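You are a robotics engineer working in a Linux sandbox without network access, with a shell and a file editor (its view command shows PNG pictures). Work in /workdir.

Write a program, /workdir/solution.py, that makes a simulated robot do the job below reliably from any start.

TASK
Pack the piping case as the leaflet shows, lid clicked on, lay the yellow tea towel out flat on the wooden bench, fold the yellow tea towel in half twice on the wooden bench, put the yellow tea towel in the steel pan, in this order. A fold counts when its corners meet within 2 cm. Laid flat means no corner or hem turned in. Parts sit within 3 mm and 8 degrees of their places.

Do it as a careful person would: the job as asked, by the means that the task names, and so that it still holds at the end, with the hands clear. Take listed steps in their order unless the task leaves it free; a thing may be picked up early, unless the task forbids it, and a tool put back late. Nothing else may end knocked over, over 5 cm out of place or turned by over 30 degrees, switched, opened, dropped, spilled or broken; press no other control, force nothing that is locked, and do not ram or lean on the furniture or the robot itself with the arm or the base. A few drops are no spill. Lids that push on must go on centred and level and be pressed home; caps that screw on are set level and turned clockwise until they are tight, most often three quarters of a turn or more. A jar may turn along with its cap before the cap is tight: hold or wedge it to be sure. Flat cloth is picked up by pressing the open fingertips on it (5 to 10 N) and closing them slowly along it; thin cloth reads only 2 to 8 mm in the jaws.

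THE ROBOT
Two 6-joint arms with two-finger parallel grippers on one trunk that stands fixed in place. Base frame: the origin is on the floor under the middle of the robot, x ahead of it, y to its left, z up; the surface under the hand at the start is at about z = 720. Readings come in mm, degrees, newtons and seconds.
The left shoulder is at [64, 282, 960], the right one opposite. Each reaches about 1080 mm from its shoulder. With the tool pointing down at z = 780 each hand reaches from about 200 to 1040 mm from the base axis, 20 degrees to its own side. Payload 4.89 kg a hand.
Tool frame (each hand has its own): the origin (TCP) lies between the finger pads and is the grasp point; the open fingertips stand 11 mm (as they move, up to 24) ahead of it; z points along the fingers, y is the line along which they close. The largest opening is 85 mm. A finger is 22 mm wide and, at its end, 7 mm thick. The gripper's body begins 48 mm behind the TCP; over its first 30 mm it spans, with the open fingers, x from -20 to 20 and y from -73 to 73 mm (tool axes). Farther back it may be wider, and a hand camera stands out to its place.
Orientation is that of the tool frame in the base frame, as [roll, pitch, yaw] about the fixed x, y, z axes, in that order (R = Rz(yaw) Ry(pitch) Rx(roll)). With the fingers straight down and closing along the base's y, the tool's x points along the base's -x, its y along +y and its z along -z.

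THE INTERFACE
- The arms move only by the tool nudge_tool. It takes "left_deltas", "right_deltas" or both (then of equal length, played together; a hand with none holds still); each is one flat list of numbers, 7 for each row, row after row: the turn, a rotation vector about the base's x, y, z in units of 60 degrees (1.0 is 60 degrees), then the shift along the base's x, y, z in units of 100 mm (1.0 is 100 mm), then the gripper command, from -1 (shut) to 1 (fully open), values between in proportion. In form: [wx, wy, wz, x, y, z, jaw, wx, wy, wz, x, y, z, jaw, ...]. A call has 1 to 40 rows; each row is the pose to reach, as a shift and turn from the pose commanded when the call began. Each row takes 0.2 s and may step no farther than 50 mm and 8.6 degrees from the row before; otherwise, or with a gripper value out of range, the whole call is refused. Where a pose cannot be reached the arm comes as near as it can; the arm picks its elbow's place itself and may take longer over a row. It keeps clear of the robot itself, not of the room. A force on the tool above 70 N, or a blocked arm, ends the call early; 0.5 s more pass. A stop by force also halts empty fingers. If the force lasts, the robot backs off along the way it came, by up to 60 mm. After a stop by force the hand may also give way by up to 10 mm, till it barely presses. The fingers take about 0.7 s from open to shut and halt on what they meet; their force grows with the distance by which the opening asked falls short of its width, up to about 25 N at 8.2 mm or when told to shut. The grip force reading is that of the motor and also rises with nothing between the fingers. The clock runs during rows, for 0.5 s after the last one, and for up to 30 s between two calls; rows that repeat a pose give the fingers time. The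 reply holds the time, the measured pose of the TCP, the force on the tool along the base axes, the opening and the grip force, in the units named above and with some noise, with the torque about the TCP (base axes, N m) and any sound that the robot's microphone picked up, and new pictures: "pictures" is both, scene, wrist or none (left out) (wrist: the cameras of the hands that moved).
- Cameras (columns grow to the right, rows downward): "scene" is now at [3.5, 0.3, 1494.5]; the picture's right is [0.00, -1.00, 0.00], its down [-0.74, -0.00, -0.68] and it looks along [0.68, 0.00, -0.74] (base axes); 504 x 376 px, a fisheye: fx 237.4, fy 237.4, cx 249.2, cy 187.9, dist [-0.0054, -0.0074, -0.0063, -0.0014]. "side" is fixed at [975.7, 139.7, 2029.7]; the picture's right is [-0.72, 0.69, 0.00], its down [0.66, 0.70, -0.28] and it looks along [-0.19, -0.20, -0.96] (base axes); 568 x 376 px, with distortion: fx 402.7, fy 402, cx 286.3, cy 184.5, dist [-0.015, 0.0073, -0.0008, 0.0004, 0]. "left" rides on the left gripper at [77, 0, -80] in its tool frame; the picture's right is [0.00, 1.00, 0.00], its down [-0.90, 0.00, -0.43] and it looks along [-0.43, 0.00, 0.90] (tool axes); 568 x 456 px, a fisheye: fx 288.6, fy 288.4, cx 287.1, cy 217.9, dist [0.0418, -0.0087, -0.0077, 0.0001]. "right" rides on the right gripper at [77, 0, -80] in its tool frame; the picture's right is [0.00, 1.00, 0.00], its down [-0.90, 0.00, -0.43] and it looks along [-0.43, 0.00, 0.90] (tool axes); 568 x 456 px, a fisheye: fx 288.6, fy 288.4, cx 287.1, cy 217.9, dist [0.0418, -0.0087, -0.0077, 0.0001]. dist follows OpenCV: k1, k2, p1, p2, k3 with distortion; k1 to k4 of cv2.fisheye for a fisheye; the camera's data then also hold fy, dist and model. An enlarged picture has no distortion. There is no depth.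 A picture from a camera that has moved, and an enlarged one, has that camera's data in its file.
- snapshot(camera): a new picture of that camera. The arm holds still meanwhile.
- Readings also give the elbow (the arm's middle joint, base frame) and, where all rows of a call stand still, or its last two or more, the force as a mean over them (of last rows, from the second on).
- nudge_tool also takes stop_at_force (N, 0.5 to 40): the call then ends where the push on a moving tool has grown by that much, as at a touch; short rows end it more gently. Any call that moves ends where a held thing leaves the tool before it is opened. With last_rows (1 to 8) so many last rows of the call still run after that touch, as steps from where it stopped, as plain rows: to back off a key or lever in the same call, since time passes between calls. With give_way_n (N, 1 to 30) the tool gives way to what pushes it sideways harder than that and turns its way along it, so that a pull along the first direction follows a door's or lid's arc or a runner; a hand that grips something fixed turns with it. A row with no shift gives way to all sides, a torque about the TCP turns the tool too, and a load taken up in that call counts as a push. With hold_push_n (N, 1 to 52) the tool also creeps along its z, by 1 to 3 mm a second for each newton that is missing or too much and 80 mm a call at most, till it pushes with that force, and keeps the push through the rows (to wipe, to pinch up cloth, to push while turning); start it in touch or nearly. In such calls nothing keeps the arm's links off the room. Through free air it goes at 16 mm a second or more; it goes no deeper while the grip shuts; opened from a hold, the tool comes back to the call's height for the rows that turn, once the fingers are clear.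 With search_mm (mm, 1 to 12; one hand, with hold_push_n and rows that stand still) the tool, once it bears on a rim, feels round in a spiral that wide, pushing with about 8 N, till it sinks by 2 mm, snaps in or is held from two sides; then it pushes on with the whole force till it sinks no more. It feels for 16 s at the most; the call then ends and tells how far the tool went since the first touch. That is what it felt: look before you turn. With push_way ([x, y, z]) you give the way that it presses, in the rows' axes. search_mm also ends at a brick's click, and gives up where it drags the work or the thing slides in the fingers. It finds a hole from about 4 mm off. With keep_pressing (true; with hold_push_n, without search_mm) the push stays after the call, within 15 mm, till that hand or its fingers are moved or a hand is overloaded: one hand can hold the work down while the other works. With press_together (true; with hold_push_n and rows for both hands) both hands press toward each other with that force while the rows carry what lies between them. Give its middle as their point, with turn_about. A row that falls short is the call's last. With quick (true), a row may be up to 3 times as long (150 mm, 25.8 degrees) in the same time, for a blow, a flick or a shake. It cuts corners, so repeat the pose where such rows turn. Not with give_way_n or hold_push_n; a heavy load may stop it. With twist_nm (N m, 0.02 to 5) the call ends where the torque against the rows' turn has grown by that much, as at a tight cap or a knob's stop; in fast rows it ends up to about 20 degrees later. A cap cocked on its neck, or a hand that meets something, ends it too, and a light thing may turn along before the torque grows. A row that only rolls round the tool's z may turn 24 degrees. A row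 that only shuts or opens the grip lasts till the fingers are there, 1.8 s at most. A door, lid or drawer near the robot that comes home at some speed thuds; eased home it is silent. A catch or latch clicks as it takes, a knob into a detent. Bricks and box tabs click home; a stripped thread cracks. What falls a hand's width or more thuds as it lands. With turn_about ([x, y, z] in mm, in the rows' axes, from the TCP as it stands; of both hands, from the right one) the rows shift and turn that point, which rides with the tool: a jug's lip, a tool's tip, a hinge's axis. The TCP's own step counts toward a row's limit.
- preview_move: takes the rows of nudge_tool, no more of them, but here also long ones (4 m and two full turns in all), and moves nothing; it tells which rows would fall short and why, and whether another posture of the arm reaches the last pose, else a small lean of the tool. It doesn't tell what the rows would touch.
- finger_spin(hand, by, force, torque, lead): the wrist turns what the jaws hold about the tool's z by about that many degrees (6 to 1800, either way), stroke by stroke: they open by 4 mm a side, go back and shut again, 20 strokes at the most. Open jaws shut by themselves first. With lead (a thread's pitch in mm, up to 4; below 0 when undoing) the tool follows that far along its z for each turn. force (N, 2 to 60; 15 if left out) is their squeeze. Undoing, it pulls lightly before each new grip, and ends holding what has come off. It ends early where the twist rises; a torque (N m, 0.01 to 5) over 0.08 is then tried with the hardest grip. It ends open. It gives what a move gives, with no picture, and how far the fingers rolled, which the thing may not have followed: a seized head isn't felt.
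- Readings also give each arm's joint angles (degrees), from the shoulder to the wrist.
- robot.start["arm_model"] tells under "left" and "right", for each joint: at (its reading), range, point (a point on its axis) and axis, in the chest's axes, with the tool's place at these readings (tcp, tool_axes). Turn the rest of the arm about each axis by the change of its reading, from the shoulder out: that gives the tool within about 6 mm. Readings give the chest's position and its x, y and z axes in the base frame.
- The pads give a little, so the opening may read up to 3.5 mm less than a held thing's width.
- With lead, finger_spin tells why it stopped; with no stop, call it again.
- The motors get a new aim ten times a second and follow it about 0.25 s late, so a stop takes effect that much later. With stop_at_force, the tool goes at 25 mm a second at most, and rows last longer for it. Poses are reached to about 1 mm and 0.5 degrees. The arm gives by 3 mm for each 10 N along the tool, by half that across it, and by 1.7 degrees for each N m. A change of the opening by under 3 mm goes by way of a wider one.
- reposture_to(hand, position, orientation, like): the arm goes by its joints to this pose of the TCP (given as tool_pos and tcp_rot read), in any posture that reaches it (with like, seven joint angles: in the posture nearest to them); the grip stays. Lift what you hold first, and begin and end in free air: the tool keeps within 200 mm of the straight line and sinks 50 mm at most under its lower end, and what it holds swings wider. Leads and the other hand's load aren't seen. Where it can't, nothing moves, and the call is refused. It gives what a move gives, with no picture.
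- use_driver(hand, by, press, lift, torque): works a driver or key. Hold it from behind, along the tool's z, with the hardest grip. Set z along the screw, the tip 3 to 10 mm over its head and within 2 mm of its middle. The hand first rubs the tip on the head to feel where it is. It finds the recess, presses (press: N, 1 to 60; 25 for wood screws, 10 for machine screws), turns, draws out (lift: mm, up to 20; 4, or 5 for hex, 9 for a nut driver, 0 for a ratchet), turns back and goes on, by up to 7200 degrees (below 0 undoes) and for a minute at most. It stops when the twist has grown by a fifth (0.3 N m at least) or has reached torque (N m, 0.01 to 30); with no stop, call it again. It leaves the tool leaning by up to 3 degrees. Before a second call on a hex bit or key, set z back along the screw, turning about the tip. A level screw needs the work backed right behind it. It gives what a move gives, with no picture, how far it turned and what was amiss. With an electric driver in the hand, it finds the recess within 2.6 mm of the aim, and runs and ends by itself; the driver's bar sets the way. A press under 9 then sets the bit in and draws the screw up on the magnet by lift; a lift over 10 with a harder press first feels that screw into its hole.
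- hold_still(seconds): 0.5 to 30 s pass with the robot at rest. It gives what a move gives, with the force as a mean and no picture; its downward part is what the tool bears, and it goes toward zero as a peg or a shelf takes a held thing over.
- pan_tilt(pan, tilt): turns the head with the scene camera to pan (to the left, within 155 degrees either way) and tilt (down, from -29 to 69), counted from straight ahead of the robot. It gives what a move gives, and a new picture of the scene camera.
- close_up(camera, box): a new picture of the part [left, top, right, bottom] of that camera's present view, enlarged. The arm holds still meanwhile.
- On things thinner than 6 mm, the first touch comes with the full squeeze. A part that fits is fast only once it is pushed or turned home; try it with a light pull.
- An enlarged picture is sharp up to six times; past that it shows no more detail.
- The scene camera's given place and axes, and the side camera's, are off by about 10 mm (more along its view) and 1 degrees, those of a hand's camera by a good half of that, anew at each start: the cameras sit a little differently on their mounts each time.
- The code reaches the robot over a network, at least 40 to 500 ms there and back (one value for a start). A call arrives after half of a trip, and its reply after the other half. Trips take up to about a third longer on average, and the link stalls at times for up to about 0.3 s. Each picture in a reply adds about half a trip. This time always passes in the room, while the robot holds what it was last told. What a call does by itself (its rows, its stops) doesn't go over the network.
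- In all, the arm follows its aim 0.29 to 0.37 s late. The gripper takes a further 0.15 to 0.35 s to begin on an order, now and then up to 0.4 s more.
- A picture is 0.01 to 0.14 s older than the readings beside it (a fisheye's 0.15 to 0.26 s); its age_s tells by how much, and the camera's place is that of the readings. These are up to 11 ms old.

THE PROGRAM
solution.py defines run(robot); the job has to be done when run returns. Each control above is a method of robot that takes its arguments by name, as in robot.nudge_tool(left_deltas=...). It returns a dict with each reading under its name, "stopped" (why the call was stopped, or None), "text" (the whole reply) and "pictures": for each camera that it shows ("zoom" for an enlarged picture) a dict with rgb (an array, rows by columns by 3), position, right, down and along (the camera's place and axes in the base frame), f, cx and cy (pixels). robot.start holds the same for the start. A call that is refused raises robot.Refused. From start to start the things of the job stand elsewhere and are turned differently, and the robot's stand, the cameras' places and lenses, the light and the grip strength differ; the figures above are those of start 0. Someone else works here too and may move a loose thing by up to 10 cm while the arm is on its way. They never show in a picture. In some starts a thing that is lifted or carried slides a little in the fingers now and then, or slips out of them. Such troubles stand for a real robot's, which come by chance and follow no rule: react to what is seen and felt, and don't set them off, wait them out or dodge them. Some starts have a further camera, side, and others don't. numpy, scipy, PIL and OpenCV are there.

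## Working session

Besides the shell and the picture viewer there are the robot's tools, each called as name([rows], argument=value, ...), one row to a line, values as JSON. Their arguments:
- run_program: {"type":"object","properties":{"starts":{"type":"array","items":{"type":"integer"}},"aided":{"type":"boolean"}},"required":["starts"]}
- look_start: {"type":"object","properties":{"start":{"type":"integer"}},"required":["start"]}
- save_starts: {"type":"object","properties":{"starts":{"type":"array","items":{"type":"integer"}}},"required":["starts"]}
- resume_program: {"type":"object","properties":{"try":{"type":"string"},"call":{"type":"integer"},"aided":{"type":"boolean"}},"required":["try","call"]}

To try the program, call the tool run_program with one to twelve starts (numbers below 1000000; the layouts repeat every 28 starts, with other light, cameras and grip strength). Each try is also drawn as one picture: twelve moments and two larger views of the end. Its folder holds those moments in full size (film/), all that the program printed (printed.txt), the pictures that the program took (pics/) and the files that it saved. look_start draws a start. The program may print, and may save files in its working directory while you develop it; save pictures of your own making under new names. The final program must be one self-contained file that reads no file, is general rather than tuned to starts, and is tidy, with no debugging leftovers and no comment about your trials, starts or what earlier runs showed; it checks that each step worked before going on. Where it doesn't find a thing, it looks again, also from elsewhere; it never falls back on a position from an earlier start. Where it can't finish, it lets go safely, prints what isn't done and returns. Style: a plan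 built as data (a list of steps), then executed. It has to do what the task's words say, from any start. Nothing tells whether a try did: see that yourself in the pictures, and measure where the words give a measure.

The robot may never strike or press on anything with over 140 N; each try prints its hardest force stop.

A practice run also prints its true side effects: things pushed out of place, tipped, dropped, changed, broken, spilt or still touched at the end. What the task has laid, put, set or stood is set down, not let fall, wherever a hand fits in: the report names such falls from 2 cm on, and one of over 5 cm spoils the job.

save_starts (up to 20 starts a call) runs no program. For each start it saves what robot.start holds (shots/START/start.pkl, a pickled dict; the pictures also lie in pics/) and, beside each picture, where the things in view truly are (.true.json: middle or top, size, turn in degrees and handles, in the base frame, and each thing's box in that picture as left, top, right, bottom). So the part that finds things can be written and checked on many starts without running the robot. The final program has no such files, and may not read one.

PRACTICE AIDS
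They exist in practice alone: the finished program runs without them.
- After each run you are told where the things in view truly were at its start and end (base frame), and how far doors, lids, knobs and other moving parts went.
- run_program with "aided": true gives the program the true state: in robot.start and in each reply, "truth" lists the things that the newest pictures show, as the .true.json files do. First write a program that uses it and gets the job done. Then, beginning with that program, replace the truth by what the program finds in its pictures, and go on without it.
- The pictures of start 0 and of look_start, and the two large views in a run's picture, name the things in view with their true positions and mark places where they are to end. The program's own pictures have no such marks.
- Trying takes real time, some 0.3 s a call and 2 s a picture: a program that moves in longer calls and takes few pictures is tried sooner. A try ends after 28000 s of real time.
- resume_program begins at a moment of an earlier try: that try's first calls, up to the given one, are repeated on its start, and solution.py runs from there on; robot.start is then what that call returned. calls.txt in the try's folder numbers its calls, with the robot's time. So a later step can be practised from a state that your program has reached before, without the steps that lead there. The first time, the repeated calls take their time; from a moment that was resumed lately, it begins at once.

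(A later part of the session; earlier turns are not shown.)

```bash
cd /workdir; cat src/k_towel.py
```

```text
# ---------------------------------------------------------------- the towel

LENGTH, WIDTH = 410.0, 311.0
DIAGONAL = math.hypot(LENGTH, WIDTH)
PINCH_OPENING = 48.0
HEM_INSET, EDGE_INSET, TIP_INSET = 38.0, 22.0, 37.0


def hem_hangs(hem, holder=None):
    """The ways in which the towel can hang from a hem; a `holder` has its corner by the tip."""
    return [replace(hang, holds={hand: (left, ridge / 2 if hand == holder else ridge) for hand, (left, ridge) in hang.holds.items()})
            for hang in Hang.pairs(hem - 2 * EDGE_INSET + (2 if holder else 10), 90, LENGTH + WIDTH - hem - HEM_INSET - 12, loose=True)]


def corner_hang(hand):
    return Hang({hand: (0.0, 0.0)}, DIAGONAL - TIP_INSET)


def corner_pinch(point, yaw, end=0):
    """The pinch at a corner that points toward `yaw`. Its ridge runs out to the corner's tip, or else
    along the hem of which the corner is the left (1) or the right (-1) end."""
    ridge, inset = yaw + 45 * end, EDGE_INSET if end else TIP_INSET
    return Aim(level_frame(point, ridge).to_base([-inset, end * HEM_INSET, -1]), ridge, PINCH_OPENING, True,
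               thickness=ONE_LAYER, may_skew=True)


def corner_aim(cloth, corner, end=0):
    """The same, as near to the corner as both fingertips are on the cloth."""
    for deeper in range(0, 41, 4):
        aim = corner_pinch(corner.point - heading(corner.yaw) * deeper, corner.yaw, end)
        if cloth.plan_distance(aim.point + np.outer([-1, 1], heading(aim.yaw + 90)) * (PINCH_OPENING / 2 + 3)).max() < -2:
            break
    return aim


def fold_pinches(frame, width):
    """The stations at which two hands can pinch the two ends of a fold that runs along the frame's y."""
    return [hang.station(frame, PINCH_OPENING, True) for hang in Hang.pairs(width - 2 * EDGE_INSET, 90, 0.0)]


def side_lengths(corners):
    return np.linalg.norm(corners - np.roll(corners, -1, 0), axis=1)


def long_side_first(corners):
    sides = side_lengths(corners)
    return np.roll(corners, int(sides[::2].sum() < sides[1::2].sum()), 0)


class Spreader:
    """Lays the towel out flat.

    Hung from one corner and drawn out, it shows the opposite corner; laid down from these two, it shows the other two.
    Laid down from the ends of a hem it comes out nearly flat, and laid down once more from the other hem, quite flat.
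    """

    SPEED = 36.0

    def __init__(self, hands):
        self.hands, self.scene = hands, hands.scene
        self.taken = self.last_lay = None
        self.was_flat = False

    # ---- where it can be laid

    def hem_schemes(self, hem, holder=None):
        """The ways to lay it from the ends of a hem of this length: wholly on the free bench, where it can be folded,
        or, as a step on the way, with at least the half that trails there."""
        hands, depth, schemes = self.hands, LENGTH + WIDTH - hem, []
        for frame, cost in hands.placements(self.taken, (0, depth, hem), (0, depth, hem), 7.5, 45):
            run_in = hands.run_in_over_edge(frame, hem)
            lay = Lay(frame, 2 * cost + (0 if run_in else 30), run_in or 55.0, 7.0, bool(run_in), hem_leads=True)
            sequels = fold_pinches(lay.at(depth / 2, turned=90 * (hem == LENGTH)), WIDTH)
            schemes += [Scheme(0.0, {}, hang, lay, sequels) for hang in hem_hangs(hem, holder)]
        surcharge = 400 if self.last_lay and self.last_lay.height > 10 else 130
        for frame, cost in hands.placements(self.taken, (-25, 0.65 * depth, hem - 30), (-25, 0.65 * depth, hem), 22.5, 70):
            run_in = hands.run_in_over_edge(frame, hem)
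            lay = Lay(frame, cost + surcharge, run_in or 55.0, 20.0, bool(run_in), hem_leads=True)
            schemes += [Scheme(0.0, {}, hang, lay, []) for hang in hem_hangs(hem, holder)]
        return hands.planner.rank(schemes)

    def schemes_for_hem(self, schemes, right, left, holder=None):
        """These schemes for the hem between two corners, or between a corner and the aim of a hand that holds on."""
        outward, found = bearing(left.point - right.point) - 90, []
        corners = {end: corner for end, corner in ((-1, right), (1, left)) if isinstance(corner, Corner)}
        aims = {end: corner_aim(self.hands.cloth, corner, end) for end, corner in corners.items()}
        for scheme in schemes:
            pinches = {hand: aims[side] for hand, side in scheme.hang.sides.items() if side in aims}
            swing = abs(wrap(bearing(scheme.lay.frame.r[:, 0]) - outward))
            if swing < 125 and holder not in pinches:
                found.append(replace(scheme, cost=0.2 * swing + 30 * sum(corner.flaw for corner in corners.values()), pinches=pinches))
        return found

    def drawing_schemes(self, hand):
        """The ways to draw it out from one corner so that the other hand can take the corner that trails."""
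        schemes, hang = [], corner_hang(hand)
        for frame, cost in self.hands.placements(self.taken, (-85, 190, 170), (-115, 330, 230), 30, 70):
            lay = Lay(frame, cost, 95.0, 130.0)
            trailing = corner_pinch(frame.p, bearing(-frame.r[:, 0]))
            aslant = abs(wrap(bearing(frame.r[:, 0]) - self.scene.bench.yaw - (90 if hand == "left" else -90)))
            if aslant < 125:
                schemes.append(Scheme(0.25 * aslant, {}, hang, lay, [{**lay.stations(hang)[-1], other(hand): trailing}]))
        return schemes

    def diagonal_schemes(self):
        """The ways to lay it from two opposite corners so that, with one of them still held, the other hand can take another."""
        schemes, (holder,), hang = [], self.hands.holding, Hang.pairs(DIAGONAL - 2 * TIP_INSET, 90, 232.0, loose=True)[0]
        side = hang.sides[holder]
        for frame, cost in self.hands.placements(self.taken, (-40, 130, 300), (-40, 200, 420), 15, 80):
            run_in, aslant = self.hands.run_in_over_edge(frame, 140), abs(wrap(bearing(frame.r[:, 0]) - self.scene.bench.yaw))
            for height in (45.0, 120.0) if aslant < 65 else ():
                lay = Lay(frame, cost + 0.15 * height + (0 if run_in else 40), run_in + 25 if run_in else 70.0, height, bool(run_in))
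                for end, surcharge in ((side, 0.0), (-side, 250.0)):
                    apex = corner_pinch(lay.at(0, 70 * end).p, bearing(-frame.r[:, 0]), side)
                    schemes.append(Scheme(surcharge, {}, hang, lay, [{holder: lay.stations(hang)[-1][holder], other(holder): apex}]))
        return schemes

    # ---- the passes

    def carry(self, schemes, middle, spares=()):
        scheme = self.hands.lift([replace(scheme, at_corners=True) for scheme in schemes], middle, self.SPEED, spares)
        self.hands.lay(scheme, self.SPEED)
        return scheme

    def lift_by_corner(self, cloth, schemes, height):
        """Lifts the towel by the corner that looks best, or else by its middle; `schemes` holds those of each hand."""
        corners = sorted(cloth.corners(), key=lambda corner: 5 * min(corner.flaw, 4) - dist(corner.point, cloth.middle))
        log('CORNERS',[(np.round(c.point[:2]).astype(int).tolist(),round(c.yaw),round(c.flaw,1)) for c in corners])
        corners += [Corner(cloth.middle + heading(yaw) * TIP_INSET, yaw, np.inf) for yaw in (0, 90)]
        schemes = {hand: self.hands.planner.rank(schemes(hand))[:20] for hand in HANDS}
        for corner in corners:
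            with contextlib.suppress(Unreachable):
                return self.hands.lift([replace(scheme, pinches={hand: corner_aim(cloth, corner)}, at_corners=True) for hand in HANDS
                                        for scheme in schemes[hand]], at_height(cloth.middle, self.scene.floor + height), self.SPEED)
        raise Unreachable("the towel is not within reach")

    def lay_by_diagonal(self, drawn):
        """Takes the end that trails in the free hand and lays the towel down from both."""
        hands, (holder,) = self.hands, self.hands.holding
        cloth = hands.watch(drawn.lay.at(30).p)
        corners = [corner for corner in cloth.corners() if heading(corner.yaw) @ drawn.lay.frame.r[:, 0] < 0.2]
        log('ENDS',[(np.round(drawn.lay.frame.to_local(c.point)[:2]).astype(int).tolist(),round(c.flaw,1)) for c in corners])
        if not corners:
            raise Missed("the towel's trailing end is not in sight")
        aim = corner_aim(cloth, max(corners, key=lambda corner: dist(corner.point, hands.rig.fingertips(holder))))
        middle = at_height((aim.point + hands.rig.fingertips(holder)) / 2, self.scene.floor + 230)
        return self.carry([replace(scheme, pinches={other(holder): aim}) for scheme in self.diagonal_schemes()], middle)

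    def lay_by_next_corner(self, laid):
        """After a diagonal lay, with one hand holding on: the other takes the corner of the upper flap, and they lay the towel down."""
        hands, (holder,) = self.hands, self.hands.holding
        held, cloth = Aim.of(hands.rig.pose(holder), hands.holding[holder]), hands.watch(laid.lay.at(50).p)
        corners = [corner for corner in cloth.corners() if dist(corner.point, laid.lay.frame.p) < 190 and corner.flaw < 3
                   and heading(corner.yaw) @ laid.lay.frame.r[:, 0] < -0.4]
        log('NEXT',holder,[(np.round(laid.lay.frame.to_local(c.point)[:2]).astype(int).tolist(),round(c.flaw,1),round(dist(c.point,held.point)),round(1000*cloth.edge_on_top(c),1)) for c in corners])
        schemes = functools.cache(functools.partial(self.hem_schemes, holder=holder))
        for corner in sorted(corners, key=cloth.edge_on_top, reverse=True):
            likely, unlikely = sorted((WIDTH, LENGTH), key=lambda hem: abs(hem - 36 - dist(corner.point, held.point)))
            ends = (held, corner) if laid.hang.sides[holder] > 0 else (corner, held)
            with contextlib.suppress(Unreachable):
                return self.carry(self.schemes_for_hem(schemes(likely), *ends, holder),
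                                  at_height((corner.point + held.point) / 2, self.scene.floor + 280), schemes(unlikely))
        return None

    def open_out(self, cloth):
        hands, drawn = self.hands, self.lift_by_corner(cloth, self.drawing_schemes, 300.0)
        hands.lay(drawn, self.SPEED)
        for shortfall in (25, 25, 45, 70):
            (first,) = hands.holding
            laid = self.lay_by_diagonal(drawn)
            opposite = laid.hang.span > DIAGONAL - 2 * TIP_INSET - shortfall
            hands.release([other(first) if opposite else first])
            scheme = opposite and self.lay_by_next_corner(laid)
            if scheme:
                return scheme
            drawn = self.carry(self.drawing_schemes(*hands.holding), at_height(laid.lay.at(150).p, self.scene.floor + 330))
        raise Missed("the hands do not find the ends of a hem")

    def lay_by_hem(self, cloth):
        """Lays the towel down from the ends of one of its hems; None if it shows none that the hands can take."""
        corners = [corner for corner in cloth.corners() if corner.flaw < 2.0 and self.scene.on_bench(0)(corner.point)]
        log('HEMS',[(np.round(c.point[:2]).astype(int).tolist(),round(c.yaw),round(c.flaw,1)) for c in cloth.corners()])
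        laying, schemes = functools.cache(self.hem_schemes), []
        for (right, left), hem in itertools.product(itertools.permutations(corners, 2), (WIDTH, LENGTH)):
            outward, missing = bearing(left.point - right.point) - 90, hem - dist(right.point, left.point)
            if -18 < missing < 55 and max(abs(wrap(right.yaw - outward + 45)), abs(wrap(left.yaw - outward - 45))) < 28 \
                    and np.abs(cloth.plan_distance(np.linspace(right.point, left.point, 9))).max() < 30:
                held_last = 1 + heading(outward) @ self.last_lay.frame.r[:, 0] if self.last_lay else 0.0
                schemes += [replace(scheme, cost=scheme.cost + 5 * max(missing - 4, 0) + 70 * held_last)
                            for scheme in self.schemes_for_hem(laying(hem), right, left)]
        with contextlib.suppress(Unreachable):
            return schemes and self.carry(schemes, at_height(cloth.middle, self.scene.floor + 230), laying(LENGTH) + laying(WIDTH))
        return None

    def lies_flat(self, cloth):
        """Whether the towel's outline is that of the whole towel, with straight sides and sharp corners, on the free bench."""
        corners = long_side_first(cloth.quadrangle())
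        rim = np.vstack([np.linspace(a, b, 16) for a, b in zip(corners, np.roll(corners, -1, 0))])
        missing, wavy = np.array([LENGTH, WIDTH] * 2) + 8 - side_lengths(corners), np.abs(cloth.plan_distance(rim)).max()
        log('FLAT?',np.round(side_lengths(corners)),'needs',np.round(missing),'blunt',round(cloth.plan_distance(corners).max()),'wavy',round(wavy),'area',round(cloth.area/LENGTH/WIDTH,3),'room',round(self.taken.plan_distance(rim).min()),round(cloth.sure.mean(),3))
        return np.abs(missing).max() < 13 and wavy < 12 and self.taken.plan_distance(rim).min() > -15 and all(
            cloth.bluntness(corner, bearing(unit(corner - before) + unit(corner - after))) < 1.55
            for before, corner, after in zip(np.roll(corners, 1, 0), corners, np.roll(corners, -1, 0)))

    def let_go(self):
        """Lays down what the hands still hold."""
        hands, rig = self.hands, self.hands.rig
        for hand in sorted(hands.holding, key=rig.width):
            down = rig.fingertips(hand)[2] < self.scene.floor + 50 and self.scene.on_bench(40)(rig.fingertips(hand))
            if len(hands.holding) == 1 and not down and rig.width(hand) > HELD_WIDTH:
                with contextlib.suppress(Failed):
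                    lays = [Lay(frame, cost, 0.0, 20.0, heaped=230.0)
                            for frame, cost in hands.placements(self.scene.taken(), (-70, 200, 150), (-110, 260, 240), 30, 110)]
                    self.carry([Scheme(0.0, {}, corner_hang(hand), lay, []) for lay in lays], rig.fingertips(hand) + UP * 30)
            hands.release([hand])

    def uncover(self):
        """Lifts the towel, looks for tips where it lay, and lays it down clear of all tips."""
        scene, cloth = self.scene, self.hands.watch()
        places = [level_frame(cloth.middle + heading(yaw) * 230 + UP * 60, yaw) for yaw in range(0, 360, 30)]
        lays = [Lay(frame, 0.0, 0.0, 300.0, heaped=100.0) for frame in places if scene.bench.plan_distance(frame.p) < -40
                and min(scene.things[name].plan_distance(frame.p) for name in ("leaflet", "lid")) > 110]
        try:
            self.lift_by_corner(cloth, lambda hand: [Scheme(0.0, {}, corner_hang(hand), lay, []) for lay in lays], 520.0)
            view = self.hands.rig.look_at(cloth.middle, 380.0, [hand for hand in HANDS if hand not in self.hands.holding])
            if view:
                known = dict(scene.things)
                scene.find_towel([view])
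                scene.find_tips([view])
                scene.things.update(known)
        finally:
            self.let_go()
        self.hands.watch(scene.bench.pose.to_base([-110, 0, 0]))

    def lay_flat(self):
        """If an earlier call has ended with the towel flat, it is laid down anew even if it still is."""
        place, anew, self.last_lay = None, self.was_flat, None
        for _ in range(12):
            try:
                cloth, self.taken = self.hands.watch(place), self.scene.taken()
                if not anew and self.lies_flat(cloth):
                    self.was_flat = True
                    return
                scheme, anew = self.lay_by_hem(cloth) or self.open_out(cloth), False
                self.hands.release(HANDS, scheme)
                self.last_lay, place = scheme.lay, scheme.lay.at(scheme.hang.drop / 2 + 20).p
            except (Missed, Dropped, Blocked) as trouble:
                log('TROUBLE',repr(trouble))
                self.let_go()
                place = None
        raise Failed("the towel does not lie flat")


class Folder:
    """Folds the towel by lifting it along its middle and laying it down again, and takes it to the pan."""

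    HALF, QUARTER = LENGTH / 2 + 5, WIDTH / 2 + 5
    GATHER_OPENING = 64.0

    def __init__(self, hands):
        self.hands, self.scene = hands, hands.scene
        self.hems_side = self.corners_side = None

    def fold_schemes(self, cloth, lays):
        """The ways to fold the towel across its longer sides; `lays` pairs each lay with its sequels.
        Loose layers are pinched farther from their edge, and have to be thick enough in the fingers."""
        corners, layered, schemes = long_side_first(cloth.quadrangle()), self.hems_side is not None, []
        ends = np.array([corners[:2].mean(0), corners[2:].mean(0)])
        ends += [way * (EDGE_INSET + 10 * (layered and way @ self.hems_side < 0)) for way in map(unit, ends[::-1] - ends)]
        drop = side_lengths(corners)[::2].sum() / 4 - 14
        for yaw in bearing(ends[0] - ends[1]) + np.array([90, -90]):
            frame = level_frame(ends.mean(0) - UP, yaw)
            for hang, (lay, sequels) in itertools.product(Hang.pairs(dist(*ends), 90, drop), lays):
                swing = abs(wrap(bearing(lay.frame.r[:, 0]) - yaw))
                pinches = hang.station(frame, PINCH_OPENING, True)
                for aim in pinches.values() if layered else ():
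                    aim.force, aim.thickness = V['force2'], TWO_LAYERS if (aim.point - frame.p) @ self.hems_side > 0 else aim.thickness
                if swing < 130:
                    schemes.append(Scheme(0.25 * swing + 0.04 * dist(lay.frame.p, frame.p), pinches, hang, lay, sequels))
        return schemes, ends.mean(0) + UP * (drop + 35)

    def lift(self, schemes_for, speed):
        """Takes the towel up; if it has been moved since it was watched, it is watched again."""
        for _ in range(2):
            with contextlib.suppress(Displaced):
                return self.hands.lift(*schemes_for(self.hands.cloth), speed)
            self.hands.watch()
        return self.hands.lift(*schemes_for(self.hands.cloth), speed)

    def fold(self, lays, speed):
        scheme = self.lift(lambda cloth: self.fold_schemes(cloth, lays), speed)
        self.hands.lay(scheme, speed)
        self.hands.release(HANDS, scheme)
        return scheme

    def check_fold(self, place, halved, across):
        """Layers that do not meet make the outline longer by half of what they miss, and wider by all of it."""
        corners = self.hands.watch(place).quadrangle()
        sides = np.sort(side_lengths(corners))
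        log('FOLD?',np.round(sides),np.round(self.hands.cloth.plan_distance(corners),1))
        if np.hypot(2 * np.abs(sides[:2] - halved).max(), np.abs(sides[2:] - across).max()) > 50:
            raise Missed("the towel's corners do not meet")

    def fold_once(self):
        hands, lays, self.hems_side = self.hands, [], None
        for frame, cost in hands.placements(self.scene.taken(), (-20, self.HALF, WIDTH + 8), (-35, self.HALF + 10, WIDTH + 30), 15, 70):
            lay = Lay(frame, cost, 30.0, 6.0, lean=V["lean1"])
            lays.append((lay, fold_pinches(lay.at(self.HALF / 2, turned=90), self.HALF - 12)))
        lay = self.fold(lays, 26.0).lay
        self.hems_side = -lay.frame.r[:, 0]
        self.check_fold(lay.at(self.HALF / 2).p, self.HALF, WIDTH + 7)

    def fold_twice(self):
        hands, lays = self.hands, []
        carriers = [hand for hand in HANDS if np.isfinite(hands.planner.estimate([{hand: Aim(self.scene.things["pan"].pose.p, 0.0)}]))]
        for frame, cost in hands.placements(self.scene.taken(), (-8, self.QUARTER, self.HALF + 44), (0, self.QUARTER + 22, self.HALF + 104), 15, 50):
            run_in = hands.run_in_over_edge(frame, self.HALF)
            cost += 0.5 * abs(wrap(bearing(frame.r[:, 0]) - self.scene.bench.yaw)) if run_in else 220
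            lay = Lay(frame, cost, run_in or 30.0, 9.0, bool(run_in), lean=V["lean2"])
            lays.append((lay, [{hand: Aim(lay.at(30).p, bearing(frame.r[:, 0]), self.GATHER_OPENING, True)} for hand in carriers]))
        scheme = self.fold(lays, 18.0)
        with_hems = max(HANDS, key=lambda hand: hands.pinched[hand] @ self.hems_side)
        self.corners_side = scheme.lay.frame.r @ [-1, scheme.hang.sides[with_hems], 0]
        self.check_fold(scheme.lay.at(self.QUARTER / 2).p, self.QUARTER, self.HALF)

    def pan_schemes(self, cloth, opening):
        """The ways to take all layers beside the towel's four corners, and to lay it in the pan with that end ahead."""
        corners, pan, schemes = cloth.quadrangle(), self.scene.things["pan"], []
        free, *neighbours = np.roll(corners, -int(np.argmax(corners @ self.corners_side)), 0)[[0, 1, 3]]
        short, long = sorted((corner - free for corner in neighbours), key=np.linalg.norm)
        inward = np.cross(UP, unit(short)) * np.sign(np.cross(short, long)[2])
        aim = Aim(free + unit(short) * 30 + inward * (opening / 2 - 8), bearing(-short), opening, True, inward, FOUR_LAYERS, force=V['force4'])
        far, middle = free + short + long, free + (short + long) / 2
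        ahead = aim.point + inward * (opening / 2 - 6) - far
        for hand, yaw in itertools.product(HANDS, pan.yaw + np.array([90, -90])):
            turned = turn(UP, yaw - bearing(long))
            frame = level_frame(at_height(pan.pose.p + turned @ (far - middle), self.scene.floor + 4), bearing(turned @ ahead))
            hang = Hang({hand: (0.0, wrap(aim.yaw - bearing(ahead)))}, np.linalg.norm(ahead))
            schemes.append(Scheme(0.1 * abs(wrap(yaw - bearing(long))), {hand: aim}, hang, Lay(frame, 0.0, 5.0, 12.0), []))
        return schemes, middle + UP * 255

    def lift_stack(self):
        """Takes the folded towel to the pan; tells by which scheme, and with which opening it was gathered."""
        for attempt in range(4):
            log('GVARY')
            opening = V['open']
            with contextlib.suppress(Missed, Unreachable):
                return self.lift(functools.partial(self.pan_schemes, opening=opening), 20.0), opening
            self.check_fold(None, self.QUARTER, self.HALF)
        raise Missed("the fingers do not get hold of all layers")

    def pan_has_moved(self, hand):
        """Looks for the pan past the towel that hangs from this hand."""
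        view, pan = self.hands.rig.look(hand), self.scene.things["pan"]
        view.hidden |= cv2.dilate((yellow_cloth(view) > 0.2).astype(np.uint8), np.ones((7, 7)))
        found = self.scene.find_pan([view], 0.55, pan.pose.p)
        log('PANMOVED?',found,np.round(self.scene.things["pan"].pose.p-pan.pose.p))
        if not found or dist(self.scene.things["pan"].pose.p, pan.pose.p) < 15:
            self.scene.things["pan"] = pan
        return self.scene.things["pan"] is not pan

    def put_in_pan(self):
        hands, scene = self.hands, self.scene
        view = hands.rig.look_at(scene.things["pan"].pose.p, 400.0)
        if not (view and scene.find_pan([view])) and not scene.find_pan(scene.overview()):
            raise Missed("the pan is not in sight")
        scheme, opening = self.lift_stack()
        (hand,) = hands.holding
        if self.pan_has_moved(hand):
            schemes = [replace(option, pinches={}) for option in self.pan_schemes(hands.cloth, opening)[0] if hand in option.pinches]
            scheme = hands.lift(schemes, hands.rig.fingertips(hand), 20.0)
        hands.lay(scheme, 18.0)
        hands.release([hand])
        self.check_fold(at_height(scene.things["pan"].pose.p, scene.floor), self.QUARTER, self.HALF)
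        log('PAN?',np.round(scene.things["pan"].pose.to_local(hands.cloth.quadrangle())[:,:2]).tolist())
        if scene.things["pan"].plan_distance(hands.cloth.outline).max() > 10:
            raise Missed("the towel is not wholly in the pan")
```

```bash
cd /workdir; cat src/f_outline.py; cat exp/rec.py exp/cloth.py; cat dev/ed.py
```

```text
# ---------------------------------------------------------------- the outline of cloth

def yellow_cloth(view):
    red, green, blue = cv2.split(view.rgb.astype(np.float32))
    return ramp((2 * green - red - blue) / (green + 25), 0.16, 0.32) * ramp(abs(view.hue - 52), 26, 20)


def shading(view):
    return np.log(view.rgb.mean(2).astype(np.float32) + 10)


def creases(view):
    return np.hypot(*np.gradient(cv2.GaussianBlur(shading(view), (0, 0), 1.0)))


def largest_part(mask):
    count, labels, stats, _ = cv2.connectedComponentsWithStats(mask.astype(np.uint8))
    return labels == 1 + np.argmax(stats[1:, cv2.CC_STAT_AREA]) if count > 1 else np.zeros(mask.shape, bool)


def fitted_line(points):
    """A point on the line that fits these points best, and its direction from the first toward the last."""
    vx, vy, x, y = cv2.fitLine(points[:, :2].astype(np.float32), cv2.DIST_HUBER, 1.0, 0.01, 0.001)[:, 0]
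    way = np.array([vx, vy, 0.0])
    return np.array([x, y, points[0, 2]]), way * (1 if way @ (points[-1] - points[0]) >= 0 else -1)


def crossing(first, second):
    (a, u), (b, v) = first, second
    return a + u * np.cross(b - a, v)[2] / (np.cross(u, v)[2] or 1e-9)


class Region:
    """A part of the bench's level: each pixel of the sheet holds its signed distance from the part's outline."""

    def __init__(self, sheet, mask):
        mask = mask.astype(np.uint8)
        self.sheet = sheet
        self.gaps = (cv2.distanceTransform(1 - mask, cv2.DIST_L2, 5) - cv2.distanceTransform(mask, cv2.DIST_L2, 5)) * sheet.scale

    def plan_distance(self, points):
        pixels = self.sheet.to_pixels(points)
        inside = np.clip(np.round(pixels), 0, np.array(self.gaps.shape[::-1]) - 1).astype(int)
        return self.gaps[inside[..., 1], inside[..., 0]] + np.linalg.norm(pixels - inside, axis=-1) * self.sheet.scale


@dataclass
class Corner:
    """A point that sticks out of an outline toward `yaw`; its flaw is under 1 for a smooth right angle with straight sides."""

    point: np.ndarray
    yaw: float
    flaw: float


class Cloth(Region):
    """Cloth on the bench. Its outline runs counterclockwise in even steps; it is `sure` where it is seen from both sides."""

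    STEP = 2.0

    def __init__(self, sheet, mask, seen, views):
        super().__init__(sheet, mask)
        self.views = views
        contour = max(cv2.findContours(mask.astype(np.uint8), cv2.RETR_EXTERNAL, cv2.CHAIN_APPROX_NONE)[0], key=len)[:, 0]
        points = ndimage.gaussian_filter1d(sheet.to_base(contour), 1.0, axis=0, mode="wrap")
        points = points[::1 if np.cross(points, np.roll(points, -1, 0))[:, 2].sum() > 0 else -1]
        marks = np.cumsum(np.linalg.norm(points - np.roll(points, 1, 0), axis=1))
        points = np.column_stack([np.interp(np.arange(0, marks[-1], self.STEP), marks, axis, period=marks[-1]) for axis in points.T])
        outward = np.cross(np.roll(points, -2, 0) - np.roll(points, 2, 0), UP)
        self.outline = points + outward / np.maximum(np.linalg.norm(outward, axis=1, keepdims=True), 1e-9) * sheet.scale / 2
        self.sure = Region(sheet, ~np.pad(seen[1:-1, 1:-1], 1)).plan_distance(self.outline) > 3 * sheet.scale
        self.area = mask.sum() * sheet.scale ** 2
        self.middle = sheet.to_base(np.argwhere(mask).mean(0)[::-1])

    @staticmethod
    def find(views, sheet):
        values, seen = merged(views, sheet, yellow_cloth)
        mask = ndimage.binary_fill_holes(cv2.morphologyEx((values > 0.5).astype(np.uint8), cv2.MORPH_CLOSE, np.ones((3, 3))))
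        mask = largest_part(cv2.morphologyEx(mask.astype(np.uint8), cv2.MORPH_OPEN, np.ones((3, 3))))
        return Cloth(sheet, mask, seen, views) if mask.sum() * sheet.scale ** 2 > 2000 else None

    def distance(self, points):
        aside, above = self.plan_distance(points), points[..., 2] - self.sheet.frame.p[2]
        return np.maximum(np.maximum(aside, 0.9 * aside + 0.4 * (above - 10)), above - 70)

    def corners(self):
        back, ahead = self.outline - np.roll(self.outline, 14, 0), np.roll(self.outline, -14, 0) - self.outline
        turning = np.degrees(np.arctan2(np.cross(back, ahead)[:, 2], np.sum(back * ahead, 1)))
        found = []
        for k in np.flatnonzero((turning > 40) & (turning == ndimage.maximum_filter1d(turning, 29, mode="wrap"))):
            near = (k + np.arange(-25, 26)) % len(self.outline)
            sides = self.outline[near[:22]], self.outline[near[-22:]]
            lines = [fitted_line(side) for side in sides]
            angle = wrap(bearing(lines[1][1]) - bearing(lines[0][1]))
            bent = max(np.abs(np.cross(way, side - point)[:, 2]).max() for side, (point, way) in zip(sides, lines))
            blunt = np.linalg.norm(self.outline[near] - crossing(*lines), axis=1).min()
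            flaw, yaw = np.linalg.norm([(angle - 90) / 18, bent / 4.5, blunt / 9]), bearing(lines[0][1] - lines[1][1])
            point = crossing(*lines) if flaw < 1.2 else self.outline[k]
            if self.sure[near[15:-15]].all():
                found.append(Corner(point, yaw, math.hypot(flaw, max(self.roughness(point - heading(yaw) * 45) - 1, 0))))
        return found

    def bluntness(self, corner, yaw):
        """How much cloth there is just behind the tip of a corner that points toward `yaw`: 1 for a sharp right angle."""
        sheet = Sheet.around(corner, (100, 100), 0.7, yaw)
        depths = np.sort(sheet.points()[largest_part(merged(self.views, sheet, yellow_cloth)[0] > 0.5)] @ -heading(yaw))
        return np.sum(depths < depths[12] + 12) * sheet.scale ** 2 / 209 if len(depths) > 12 else np.inf

    def roughness(self, point, radius=36.0):
        """How creased the cloth is round a point: about 1 where it lies smooth."""
        sheet = Sheet.around(point, (2 * radius,) * 2, 2.0)
        values, seen = merged(self.views, sheet, creases)
        inside = seen & (self.plan_distance(sheet.points()) < -6) & (np.linalg.norm(sheet.points() - point, axis=-1) < radius)
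        return values[inside].mean() / 0.0055 if inside.any() else 4.0

    def edge_on_top(self, corner):
        """How plainly one of a corner's edges runs on over other cloth, as that of an upper layer does."""
        strengths = [0.0]
        for view, side, skew in itertools.product(self.views[-1:], (-135, 135), np.arange(-6, 6.1, 1.5)):
            frame = level_frame(corner.point, corner.yaw + side + skew)
            points = frame.to_base(np.dstack([*np.meshgrid(np.arange(-9, 9.1, 0.5), np.arange(30, 230, 1.0))[::-1], np.zeros((200, 37))]))
            rows = np.flatnonzero(((self.plan_distance(points) < -3) & view.sees(points)).all(1))[:45]
            if len(rows) > 20:
                profile = np.median(np.diff(view.sample(shading(view), view.project(points[rows])), axis=1), 0)
                strengths.append(np.abs(ndimage.gaussian_filter1d(profile, 1.0) - ndimage.gaussian_filter1d(profile, 5.0))[5:-5].max())
        return max(strengths)

    def quadrangle(self):
        """The corners, counterclockwise, of the four straight sides that fit the outline best."""
        corners = np.array([at_height(xy, self.middle[2]) for xy in cv2.boxPoints(cv2.minAreaRect(self.outline[:, :2].astype(np.float32)))])
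        corners = corners[np.argsort([bearing(corner - corners.mean(0)) for corner in corners])]
        lines = []
        for a, b in zip(corners, np.roll(corners, -1, 0)):
            along, inward = level_frame(a, bearing(b - a)).to_local(self.outline)[:, :2].T
            side = (abs(along / dist(a, b) - 0.5) < 0.42) & (inward < 35)
            lines.append(fitted_line(self.outline[side][np.argsort(along[side])]) if side.sum() > 5 else (a, unit(b - a)))
        return np.array([crossing(lines[k - 1], lines[k]) for k in range(4)])

    def shift_to(self, newer, around, radius):
        """How far the outline round a point has moved in a newer sight of it; None if it is no longer like itself."""
        points = newer.outline[newer.sure & (np.linalg.norm(newer.outline - around, axis=1) < radius)][::2]
        if len(points) < 12:
            return None
        shifts = np.dstack([*np.meshgrid(*[np.arange(-36.0, 37.0, 2.0)] * 2), np.zeros((37, 37))]).reshape(-1, 3)
        misses = np.minimum(np.abs(self.plan_distance(points - shifts[:, None])), 12)
        best = np.argmin(misses.mean(1) + 0.04 * np.linalg.norm(shifts, axis=1))
        log('  shift',shifts[best],round(misses[best].mean(),1),round(np.mean(misses[best] < 7),2),len(points))
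        return shifts[best] if np.mean(misses[best] < 7) > 0.4 else None

# ======== development only: logs every call, keeps readings beside pictures
import json as _json
_LOG=[]
def log(*a):
    if not _LOG: _LOG.append(open('log.txt','a'))
    print(*a,file=_LOG[0],flush=True)
def _js(o): return o.tolist() if hasattr(o,'tolist') else str(o)
class Rec:
    def __init__(s,robot):
        s._r=robot; s.start=robot.start; s.Refused=robot.Refused; s.truth={}; s.n=0; s.tag=''; s.last=robot.start; s.t0=time.time()
        s._take(robot.start); s.f=open('shots.jsonl','a')
    def _take(s,r):
        tr=r.get('truth')
        if tr:
            for t in (tr['things'] if isinstance(tr,dict) else tr): s.truth[t['name']]=t
        if 'left_tool_pos' in r: s.last=r
    def __getattr__(s,name):
        def call(**kw):
            t=time.time(); r=getattr(s._r,name)(**kw); s._take(r)
            if name!='preview_move': s.n+=1
            hands=[h for h in HANDS if h+'_deltas' in kw]
            odd=[f'{k}:{str(v)[:90]}' for k,v in r.items() if not k.startswith(('left_','right_','left joints','right joints','chest','head','stopped')) and k not in('text','pictures','time','truth')]
            log(f"#{s.n} t{r.get('time',0):.0f} r{time.time()-s.t0:.0f} {name[:5]}",kw.get('camera',''),*[f"{h[0]}{len(kw[h+'_deltas'])//7} {r[h+'_tool_pos']} F{r.get(h+'_mean force',r[h+'_ft_force'])} w{r[h+'_gripper_width']} g{r[h+'_finger_force']}" for h in hands],(r.get('stopped') or '')[:60],*odd)
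            for cam,p in (r.get('pictures') or {}).items():
                print(_json.dumps(dict(n=s.n,cam=cam,camera=kw.get('camera',cam),tag=s.tag,pic={k:v for k,v in p.items() if k!='rgb'},reading={k:v for k,v in s.last.items() if k.startswith(('left_','right_'))},truth=s.truth),default=_js),file=s.f,flush=True)
            return r
        return call
import os,re,random
START=int(re.search(r'start(\d+)',os.getcwd()).group(1)) if 'start' in os.getcwd() else 0
CAP=3300; AGAIN=2300; SKIP=True
V=dict(back=12,hem=45,lean1=50,lean2=48,force2=9,step=5.5,open=64,force4=8)
G={'putback':0}; RND=random.Random(START)
class TimeUp(BaseException): pass
_log=log
def tlog(robot,what):
    t=robot.truth.get('yellow tea towel')
    if t:
        C=np.array(t['own_corners']); D=cdist(C,C)
        _log('TRUTH',what,'open',t['lies_open'],'top',t['top_z'],'corners',C.astype(int).tolist(),'d01,32,03,12,02,13',np.round([D[0,1],D[3,2],D[0,3],D[1,2],D[0,2],D[1,3]]).astype(int).tolist())
def peek(what):
    rig=G['rig']; robot=rig.robot; robot.tag=what; robot.truth.pop('yellow tea towel',None)
    tips=np.array([rig.fingertips(h) for h in HANDS]); mid=tips.mean(0)
    try:
        if what=='taut':
            if 'head' not in G: G['head']=rig.look('scene')
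            c=G['head'].project(mid-UP*140); r=min(237*330/np.linalg.norm(mid-UP*140-[0,0,1494]),150); c=np.clip(c,r,np.array([503,375])-r)
            robot.close_up(camera='scene',box=[int(c[0]-r),int(c[1]-r),int(c[0]+r),int(c[1]+r)])
        else:
            for h in HANDS: robot.snapshot(camera=h)
    except robot.Refused as e: _log('peek refused',e)
    tlog(robot,what); _log('  tips',tips.astype(int).tolist()); robot.tag=''
def log(*a):
    if a[0]=='VARY':
        V.update(back=RND.choice([4,14]),hem=RND.choice([35,55]),force2=RND.choice([9,13]))
        return _log('VARY',f"b{V['back']} h{V['hem']}")
    if a[0]=='GVARY':
        V.update(open=RND.choice([48,64,84]),force4=RND.choice([7,12]),step=RND.choice([5,7]))
        return _log('GVARY',f"o{V['open']} f{V['force4']} s{V['step']}")
    if a[0]=='PEEK': return 'rig' in G and a[1] and peek(a[1])
    _log(*a)
def closeups(folder):
    rig=folder.hands.rig; robot=rig.robot; t=robot.truth.get('yellow tea towel'); cloth=folder.hands.cloth
    if not t: return
    Q=cloth.quadrangle(); free=Q[np.argmin(np.linalg.norm(Q-np.median(t['own_corners'],0),axis=1))]; inward=unit(Q.mean(0)-free)
    for tag,target,d,kw in (('top',free+inward*35,200,{}),('slant',free+inward*15,190,dict(yaw=bearing(inward),slant=50))):
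        robot.tag=tag; v=rig.look_at(target,d,**kw)
        if v: robot.tag=tag+'zoom'; rig.close_up(v.camera,v.box_around(free+inward*12+circle(48.)))
    robot.tag=''
_run=run
def run(robot):
    import traceback
    robot=Rec(robot); ow=ClothHands.watch; ol=Rig.look; op=Packer.pack_tip; of=Folder.put_in_pan; oc=Folder.check_fold; oh=ClothHands.holds_all; om=Folder.pan_has_moved
    def watch(self,place=None):
        G['rig']=self.rig; robot.tag='watch'; c=ow(self,place); tlog(robot,'watch'); robot.tag=''; return c
    def look(self,camera):
        if time.time()-robot.t0>CAP: raise TimeUp()
        return ol(self,camera)
    def pack_tip(self,colour):
        t=self.things.get(colour)
        if SKIP and t is not None and self.scene.bench.pose.to_local(t.pose.p)[1]>235: return
        op(self,colour)
    def check_fold(self,place,halved,across):
        try: oc(self,place,halved,across)
        finally:
            if halved==self.QUARTER and time.time()-robot.t0<CAP-30: closeups(self)
    def holds_all(self,hand,aim):
        robot.tag='gather'; ok=oh(self,hand,aim); tlog(robot,'gather'); _log('  tips',[self.rig.fingertips(hand).astype(int).tolist()]); robot.tag=''
        if ok and G['putback']>0: G['putback']-=1; _log('PUTBACK'); return False
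        return ok
    def pan_has_moved(self,hand):
        robot.tag='overpan'; r=om(self,hand); tlog(robot,'overpan'); robot.tag=''; return r
    def put_in_pan(self):
        G['putback']=RND.choice([0,0,1,2]); of(self)
        if time.time()-robot.t0<AGAIN: raise Missed('once more, for practice')
    ClothHands.watch=watch; Rig.look=look; Packer.pack_tip=pack_tip; Folder.put_in_pan=put_in_pan; Folder.check_fold=check_fold; ClothHands.holds_all=holds_all; Folder.pan_has_moved=pan_has_moved
    try: _run(robot)
    except TimeUp: log('TIMEUP'); print('TIMEUP')
    except Exception: log(traceback.format_exc()); print('CRASH')
_exec=execute
def execute(plan,let_go,restarts=8):
    left=_exec(plan,let_go,restarts)
    return left[:1]+_exec(plan[-4:],let_go,restarts) if 4<len(left)<len(plan) else left
def sub(p,*pairs):
    s=open(p).read()
    for a,b in zip(pairs[::2],pairs[1::2]):
        assert s.count(a)==1,(p,a,s.count(a)); s=s.replace(a,b)
    open(p,'w').write(s)
def between(p,a,b,new):
    s=open(p).read(); i=s.index(a); j=s.index(b,i) if b else len(s); open(p,'w').write(s[:i]+new+s[j:])
```

```bash
cd /workdir; cat src/h_case.py | sed -n 1,260p
```

```text
# ---------------------------------------------------------------- packing the case

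class Missed(Failed):
    """A thing was not where it was expected, or not taken or set as planned."""


class Displaced(Missed):
    """A large thing has been moved."""


@dataclass
class Carry:
    """One pick and place of a tip: the tool's pose at the pick, and the spot for it unless it goes on its peg."""

    cost: float
    hand: str
    grip: Pose
    spot: np.ndarray = None
    lean: float = None
    yaws: tuple = tuple(range(0, 360, 15))


def upright_lean(held):
    """The tool's lean at which a tip, given in the tool's frame, is upright."""
    return math.degrees(math.atan2(-held.r[0, 2], -held.r[2, 2]))


def tip_spheres(held):
    return [(*held.advanced(along).p, radius) for along, radius in ((9, 14), (22, 11), (35, 8))]


class Packer:
    """Puts the tips on their pegs."""

    GRIP_OPENING, RELEASE_OPENING, HOVER = 37.0, 32.0, 48.0
    STEEPEST_LEANS = (-72.0, 36.0)

    def __init__(self, rig, scene, uncover):
        self.rig, self.scene, self.things, self.uncover = rig, scene, scene.things, uncover
        self.failed_grips, self.barred_grips = [], []

    # ---- planning

    def rate(self, hand, tools, opening, ignore):
        """A cost for going straight down to each of these tool poses; infinite where the arm cannot."""
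        rig, arm = self.rig, self.rig.arms[hand]
        joints, fits, _ = arm.solve(*stacked(tools))
        fits &= arm.fits([tool.shifted(UP * (self.HOVER + 6)) for tool in tools])
        costs, usable = np.full(len(tools), np.inf), np.flatnonzero(fits)
        if len(usable):
            gaps = np.min([rig.clearance(hand, [tools[k].shifted(UP * lift) for k in usable], opening, ignore=ignore)
                           for lift in (0, 12, 28, self.HOVER)], 0)
            strain = 0.04 * np.abs(joints[usable, 5]) + 0.6 * np.maximum(25 - joints[usable, 2], 0)
            costs[usable] = np.where(gaps > 1.0, 4 * np.maximum(10 - gaps, 0) + strain, np.inf)
        return costs

    def grips(self, tip):
        """Tool poses that close on the straight part of a tip, with the fingertips just clear of the ground."""
        ground, found = tip.corners()[:, 2].min(), []
        if tilt_of(tip.axis) < 30:
            ways = [(yaw, lean, 0) for yaw in range(0, 360, 15) for lean in (0, -10, 10, -20, 20, -30, 30, -40, -50)]
            ways += [(yaw, lean, 9) for yaw, lean, _ in ways if lean <= -30]
        else:
            ways = [(bearing(tip.axis) + flip, lean, 0) for flip in (0, 180) for lean in range(-72, 37, 6)]
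        for yaw, lean, higher in ways:
            axes = pointing_down(yaw, lean)
            across = abs(axes[:, 0] @ tip.axis)
            middle = tip.pose.advanced(11 + 4 * across).p
            end = middle + axes[:, 2] * (8 - 3 * across)
            end[2] = max(end[2], ground + 2.8 + 11 * abs(axes[2, 0]) + higher)
            found.append((Pose(end, axes).advanced(-finger_reach(2 * tip.radius)), abs(lean) + 2 * higher))
        return found

    def best_grips(self, hand, colour, ignore):
        """For each way of holding the tip, named by its upright lean, the cheapest (cost, tool pose)."""
        tip, best = self.things[colour], {}
        tools, leans = zip(*self.grips(tip))
        under = ("bench", self.scene.support(tip.middle))
        for tool, lean, cost in zip(tools, leans, self.rate(hand, tools, self.GRIP_OPENING, (colour, *under, *ignore))):
            cost += 0.5 * lean + 0.03 * np.linalg.norm(turn_between(self.rig.pose(hand).r, tool.r))
            cost += sum(max(60 - 1.5 * np.linalg.norm(turn_between(failed, tool.r)), 0) for failed in self.failed_grips)
            if any(np.linalg.norm(turn_between(barred, tool.r)) < 20 for barred in self.barred_grips):
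                continue
            key = round(upright_lean(tool.inverse().carrying(tip.pose)))
            if cost < best.get(key, (np.inf,))[0]:
                best[key] = (cost, tool)
        return best

    def seating(self, hand, colour, held):
        """The cheapest (cost, tool pose) that puts a held tip on its peg."""
        seat, peg = self.scene.seat(colour), PEGS[self.scene.pegs[colour]]
        axes = [pointing_down(bearing(seat.r[:, 0]) + yaw, upright_lean(held)) for yaw in range(0, 360, 10)]
        tools = [Pose(seat.p - r @ held.p, r) for r in axes]
        costs = self.rate(hand, tools, self.RELEASE_OPENING, (colour, peg, "case"))
        costs += [0.03 * np.linalg.norm(turn_between(self.rig.pose(hand).r, r)) for r in axes]
        costs[self.rig.clearance(hand, tools, self.RELEASE_OPENING, ignore=(colour, peg)) < -1.5] = np.inf
        return costs.min(), tools[int(np.argmin(costs))]

    def setting_down(self, hand, colour, held, spots, lean, yaws):
        """The cheapest (cost, tool pose, spot) that sets a held tip down on one of these spots."""
        options = []
        for yaw in yaws:
            axes = pointing_down(yaw, lean)
            tip = piping_tip(Pose(np.zeros(3), axes).carrying(held))
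            offset = at_height(tip.middle, tip.corners()[:, 2].min())
            options += [(Pose(spot - offset, axes), spot) for spot in spots]
        costs = self.rate(hand, [tool for tool, _ in options], self.GRIP_OPENING + 8, (colour, "bench"))
        costs += [dist(spot, self.things[colour].middle) / 25 if colour in self.things else 0 for _, spot in options]
        return (costs.min(), *options[int(np.argmin(costs))])

    def free_spots(self, colour, hands):
        """Clear places on the bench over which one of these hands can point straight down, nearest to the case first."""
        spots = self.scene.area(45.0).points().reshape(-1, 3) * [1, 1, 0] + UP * self.scene.floor
        free = self.scene.on_bench(70)(spots)
        for name, thing in self.things.items():
            free &= (name == colour) | (thing.plan_distance(spots) > 48)
        spots = spots[free]
        tools = [Pose(spot + UP * 26, pointing_down(0)) for spot in spots]
        easy = np.any([self.rig.arms[hand].solve(*stacked(tools))[0][:, 2] > 30 for hand in hands], 0)
        return sorted(spots[easy], key=lambda spot: dist(spot, self.scene.case.p))[:24]

    def plan(self, colour, aside_from=None):
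        """The next carry for this tip: on to its peg, else stood up on the bench, else laid where it can be stood up."""
        tip = self.things[colour]
        upright = Pose(np.array([0, 0, finger_reach(24) + 3]), pointing_down(0))
        seaters = [hand for hand in HANDS if np.isfinite(self.seating(hand, colour, upright)[0])]
        spots = self.free_spots(colour, seaters) if seaters else []
        spots = [spot for spot in spots if aside_from is None or dist(spot, aside_from) > 120]
        for ignore in ((), ("towel",)):
            grips = [(hand, lean, cost, tool, tool.inverse().carrying(tip.pose))
                     for hand in HANDS for lean, (cost, tool) in self.best_grips(hand, colour, ignore).items()]
            direct, stood, laid = [], [], []
            for hand, lean, cost, tool, held in grips:
                if -55 < lean <= self.STEEPEST_LEANS[1] and aside_from is None:
                    direct.append(Carry(cost + self.seating(hand, colour, held)[0], hand, tool))
            if any(np.isfinite(carry.cost) for carry in direct):
                return min(direct, key=lambda carry: carry.cost)
            for hand, lean, cost, tool, held in grips if spots else []:
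                steepest = float(np.clip(lean, *self.STEEPEST_LEANS))
                if abs(lean - steepest) <= 16:
                    more, _, spot = self.setting_down(hand, colour, held, spots, steepest, range(0, 360, 30))
                    stood.append(Carry(cost + more + 2 * abs(lean - steepest), hand, tool, spot, steepest))
                elif abs(tool.r[2, 0]) < 0.8:
                    as_picked = math.degrees(math.asin(-tool.r[2, 0]))
                    nose_toward_arm = bearing(tip.middle - self.rig.arms[hand].base) + (0 if lean < 0 else 180)
                    yaws = tuple(nose_toward_arm + np.array([0, 25, -25, 50, -50]))
                    more, _, spot = self.setting_down(hand, colour, held, spots, as_picked, yaws)
                    laid.append(Carry(cost + more, hand, tool, spot, as_picked, yaws))
            for carries in (stood, laid):
                if any(np.isfinite(carry.cost) for carry in carries):
                    return min(carries, key=lambda carry: carry.cost)
        return None

    def plan_clearing(self, colour):
        """A neighbour that keeps the hands from this tip, and the carry that takes it aside."""
        tip = self.things[colour]
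        others = [name for name in self.scene.loose_colours() if name != colour and name in self.things]
        for name in sorted(others, key=lambda name: dist(self.things[name].middle, tip.middle)):
            carry = dist(self.things[name].middle, tip.middle) < 110 and self.plan(name, aside_from=tip.middle)
            if carry:
                return name, carry
        raise Blocked(f"no hand can get at the {colour} tip")

    # ---- looking

    def sight_tip(self, view, colour, search):
        """Measures a loose tip in a close picture, and tells how far it is from where it was thought to be."""
        scene, known = self.scene, self.things[colour]
        nearby = [name for name in ("lid", "leaflet", *COLOURS, *PEGS) if name != colour and name in self.things
                  and dist(self.things[name].pose.p, view.pose.p) < dist(known.pose.p, view.pose.p)]
        views = scene.without([view], *nearby, margin=0.5)
        tip, quality = scene.measure_tip(views, colour, known.middle, search, known)
        if quality < 0.42:
            del self.things[colour]
            raise Missed(f"the {colour} tip is not where it was")
        mismatches = scene.mismatches(views, tip) or {colour: 0.0}
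        likeliest = min(mismatches, key=mismatches.get)
        if mismatches[colour] > mismatches[likeliest] + 1.5:
            self.things[colour], self.things[likeliest] = self.things.get(likeliest), tip
            if self.things[colour] is None:
                del self.things[colour]
            raise Missed(f"the tip taken for the {colour} one is {likeliest}")
        self.things[colour] = tip
        return dist(tip.middle, known.middle) + 20 * dist(tip.axis, known.axis)

    def locate_tip(self, colour):
        for search in (self.scene.look_again, functools.partial(self.scene.look_again, 70, closely=True), self.uncover):
            if colour not in self.things:
                search()
        if colour not in self.things:
            raise Missed(f"the {colour} tip is not in sight")
        view = self.rig.look_at(self.things[colour].middle, 190.0)
        if view:
            self.sight_tip(view, colour, 24.0)

    def tip_in_hand(self, hand, picture, held, trust):
        """Where the tip sits in the fingers: as thought, unless another place fits the picture better by `trust`."""
        tool, view = self.rig.pose(hand), self.rig.view_of(hand, picture, masked=False)
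        if self.rig.width(hand) < 8:
            raise Dropped("the tip has left the fingers")

        def posed(values):
            axes = rotation([0, values[3], 0]) @ held.r
            return Pose(held.advanced(10).p + values[:3] - axes[:, 2] * 10, axes)

        fits = [fit_outline([view], lambda v: [piping_tip(tool.carrying(posed(v)), v[4]).corners()], [0, 0, 0, 0, 5.3],
                            np.array([2.0 * free, 0.4, 2.0 * free, 2.5 * free, 0.7]), reaches, 1.5, tolerance=0.6)
                for free, reaches in ((0.01, (1.5,)), (1.0, (4, 2, 1.5)), (1.6, (8, 5, 3, 1.5)))]
        log('  inhand',*[(np.round(f.values[:4],1).tolist(),round(f.agreement,2)) for f in fits])
        return posed(fits[int(np.argmax([fits[0].agreement + trust, fits[1].agreement, fits[2].agreement - 0.05]))].values)

    def is_seated(self, view, colour):
        """Whether a close picture shows this tip upright on its peg."""
        seat = self.scene.seat(colour)
        fit = fit_outline([view], lambda v: [piping_tip(Pose(seat.p, rotation([v[0], v[1], 0])), v[2]).corners()[24:]],
                          [0, 0, 5.3], np.array([5.0, 5.0, 0.7]), (3, 1.5), 1.5, tolerance=0.7)
        log('  seated',colour,np.round(fit.values,1),round(fit.agreement,2),round(fit.coverage,2))
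        return fit.agreement > 0.36 and np.hypot(*fit.values[:2]) < 14

    def is_on_peg(self, colour):
        """Looks from aslant whether a tip that was lost from sight is on its peg after all."""
        seat = self.scene.seat(colour)
        view = self.rig.look_at(seat.advanced(25).p, 170.0, slant=24.0)
        if view is None or not self.is_seated(view, colour):
            return False
        nose = np.vstack([seat.to_base(circle(3.0, z, 6)) for z in (30, 35, 40)])
        return view.sample(self.scene.tinted(view, colour), view.project(nose)).mean() > 0.5

    def note_packed(self, colour):
        self.things[colour] = piping_tip(self.scene.seat(colour))
        self.scene.packed.append(colour)

    # ---- handling

    def pick(self, colour, carry):
        """Takes the tip and tells where it is in the tool's frame."""
        rig, hand, grip = self.rig, carry.hand, carry.grip
        before = self.things[colour]
        rig.travel(hand, grip.shifted(UP * self.HOVER), opening=self.GRIP_OPENING, settle=1, ignore=("towel", colour))
        if self.sight_tip(rig.look(hand), colour, 10.0) > 9:
            raise Missed(f"the {colour} tip has moved")
        grip = grip.shifted((self.things[colour].middle - before.middle) * [1, 1, 0])
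        self.failed_grips.append(grip.r)
        rig.move({hand: [grip.shifted(UP * 38)]})
        rig.move({hand: [grip]}, speed=5.0, stop_at_force=5.0)
        if rig.pose(hand).p[2] > grip.p[2] + 5:
            raise Missed(f"the hand met something beside the {colour} tip")
        rig.jaws([hand], 26.0, over=2)
        rig.jaws([hand], 0.0, over=1, wait=2)
        if not 17 < rig.width(hand) < 28:
            raise Missed(f"the {colour} tip is not in the fingers")
        self.failed_grips.pop()
        carry.grip = rig.pose(hand)
        held = carry.grip.inverse().carrying(self.things.pop(colour).pose)
        axis = unit(held.r[:, 2] * [1, 0, 1])
        foot = held.advanced(10).p * [1, 0, 1] - axis * 10
        rig.shift(hand, UP * self.HOVER, speed=20.0)
        held = Pose(foot, np.column_stack([np.cross([0, 1, 0], axis), [0, 1, 0], axis]))
        return self.tip_in_hand(hand, rig.picture(hand), held, 0.03)
```

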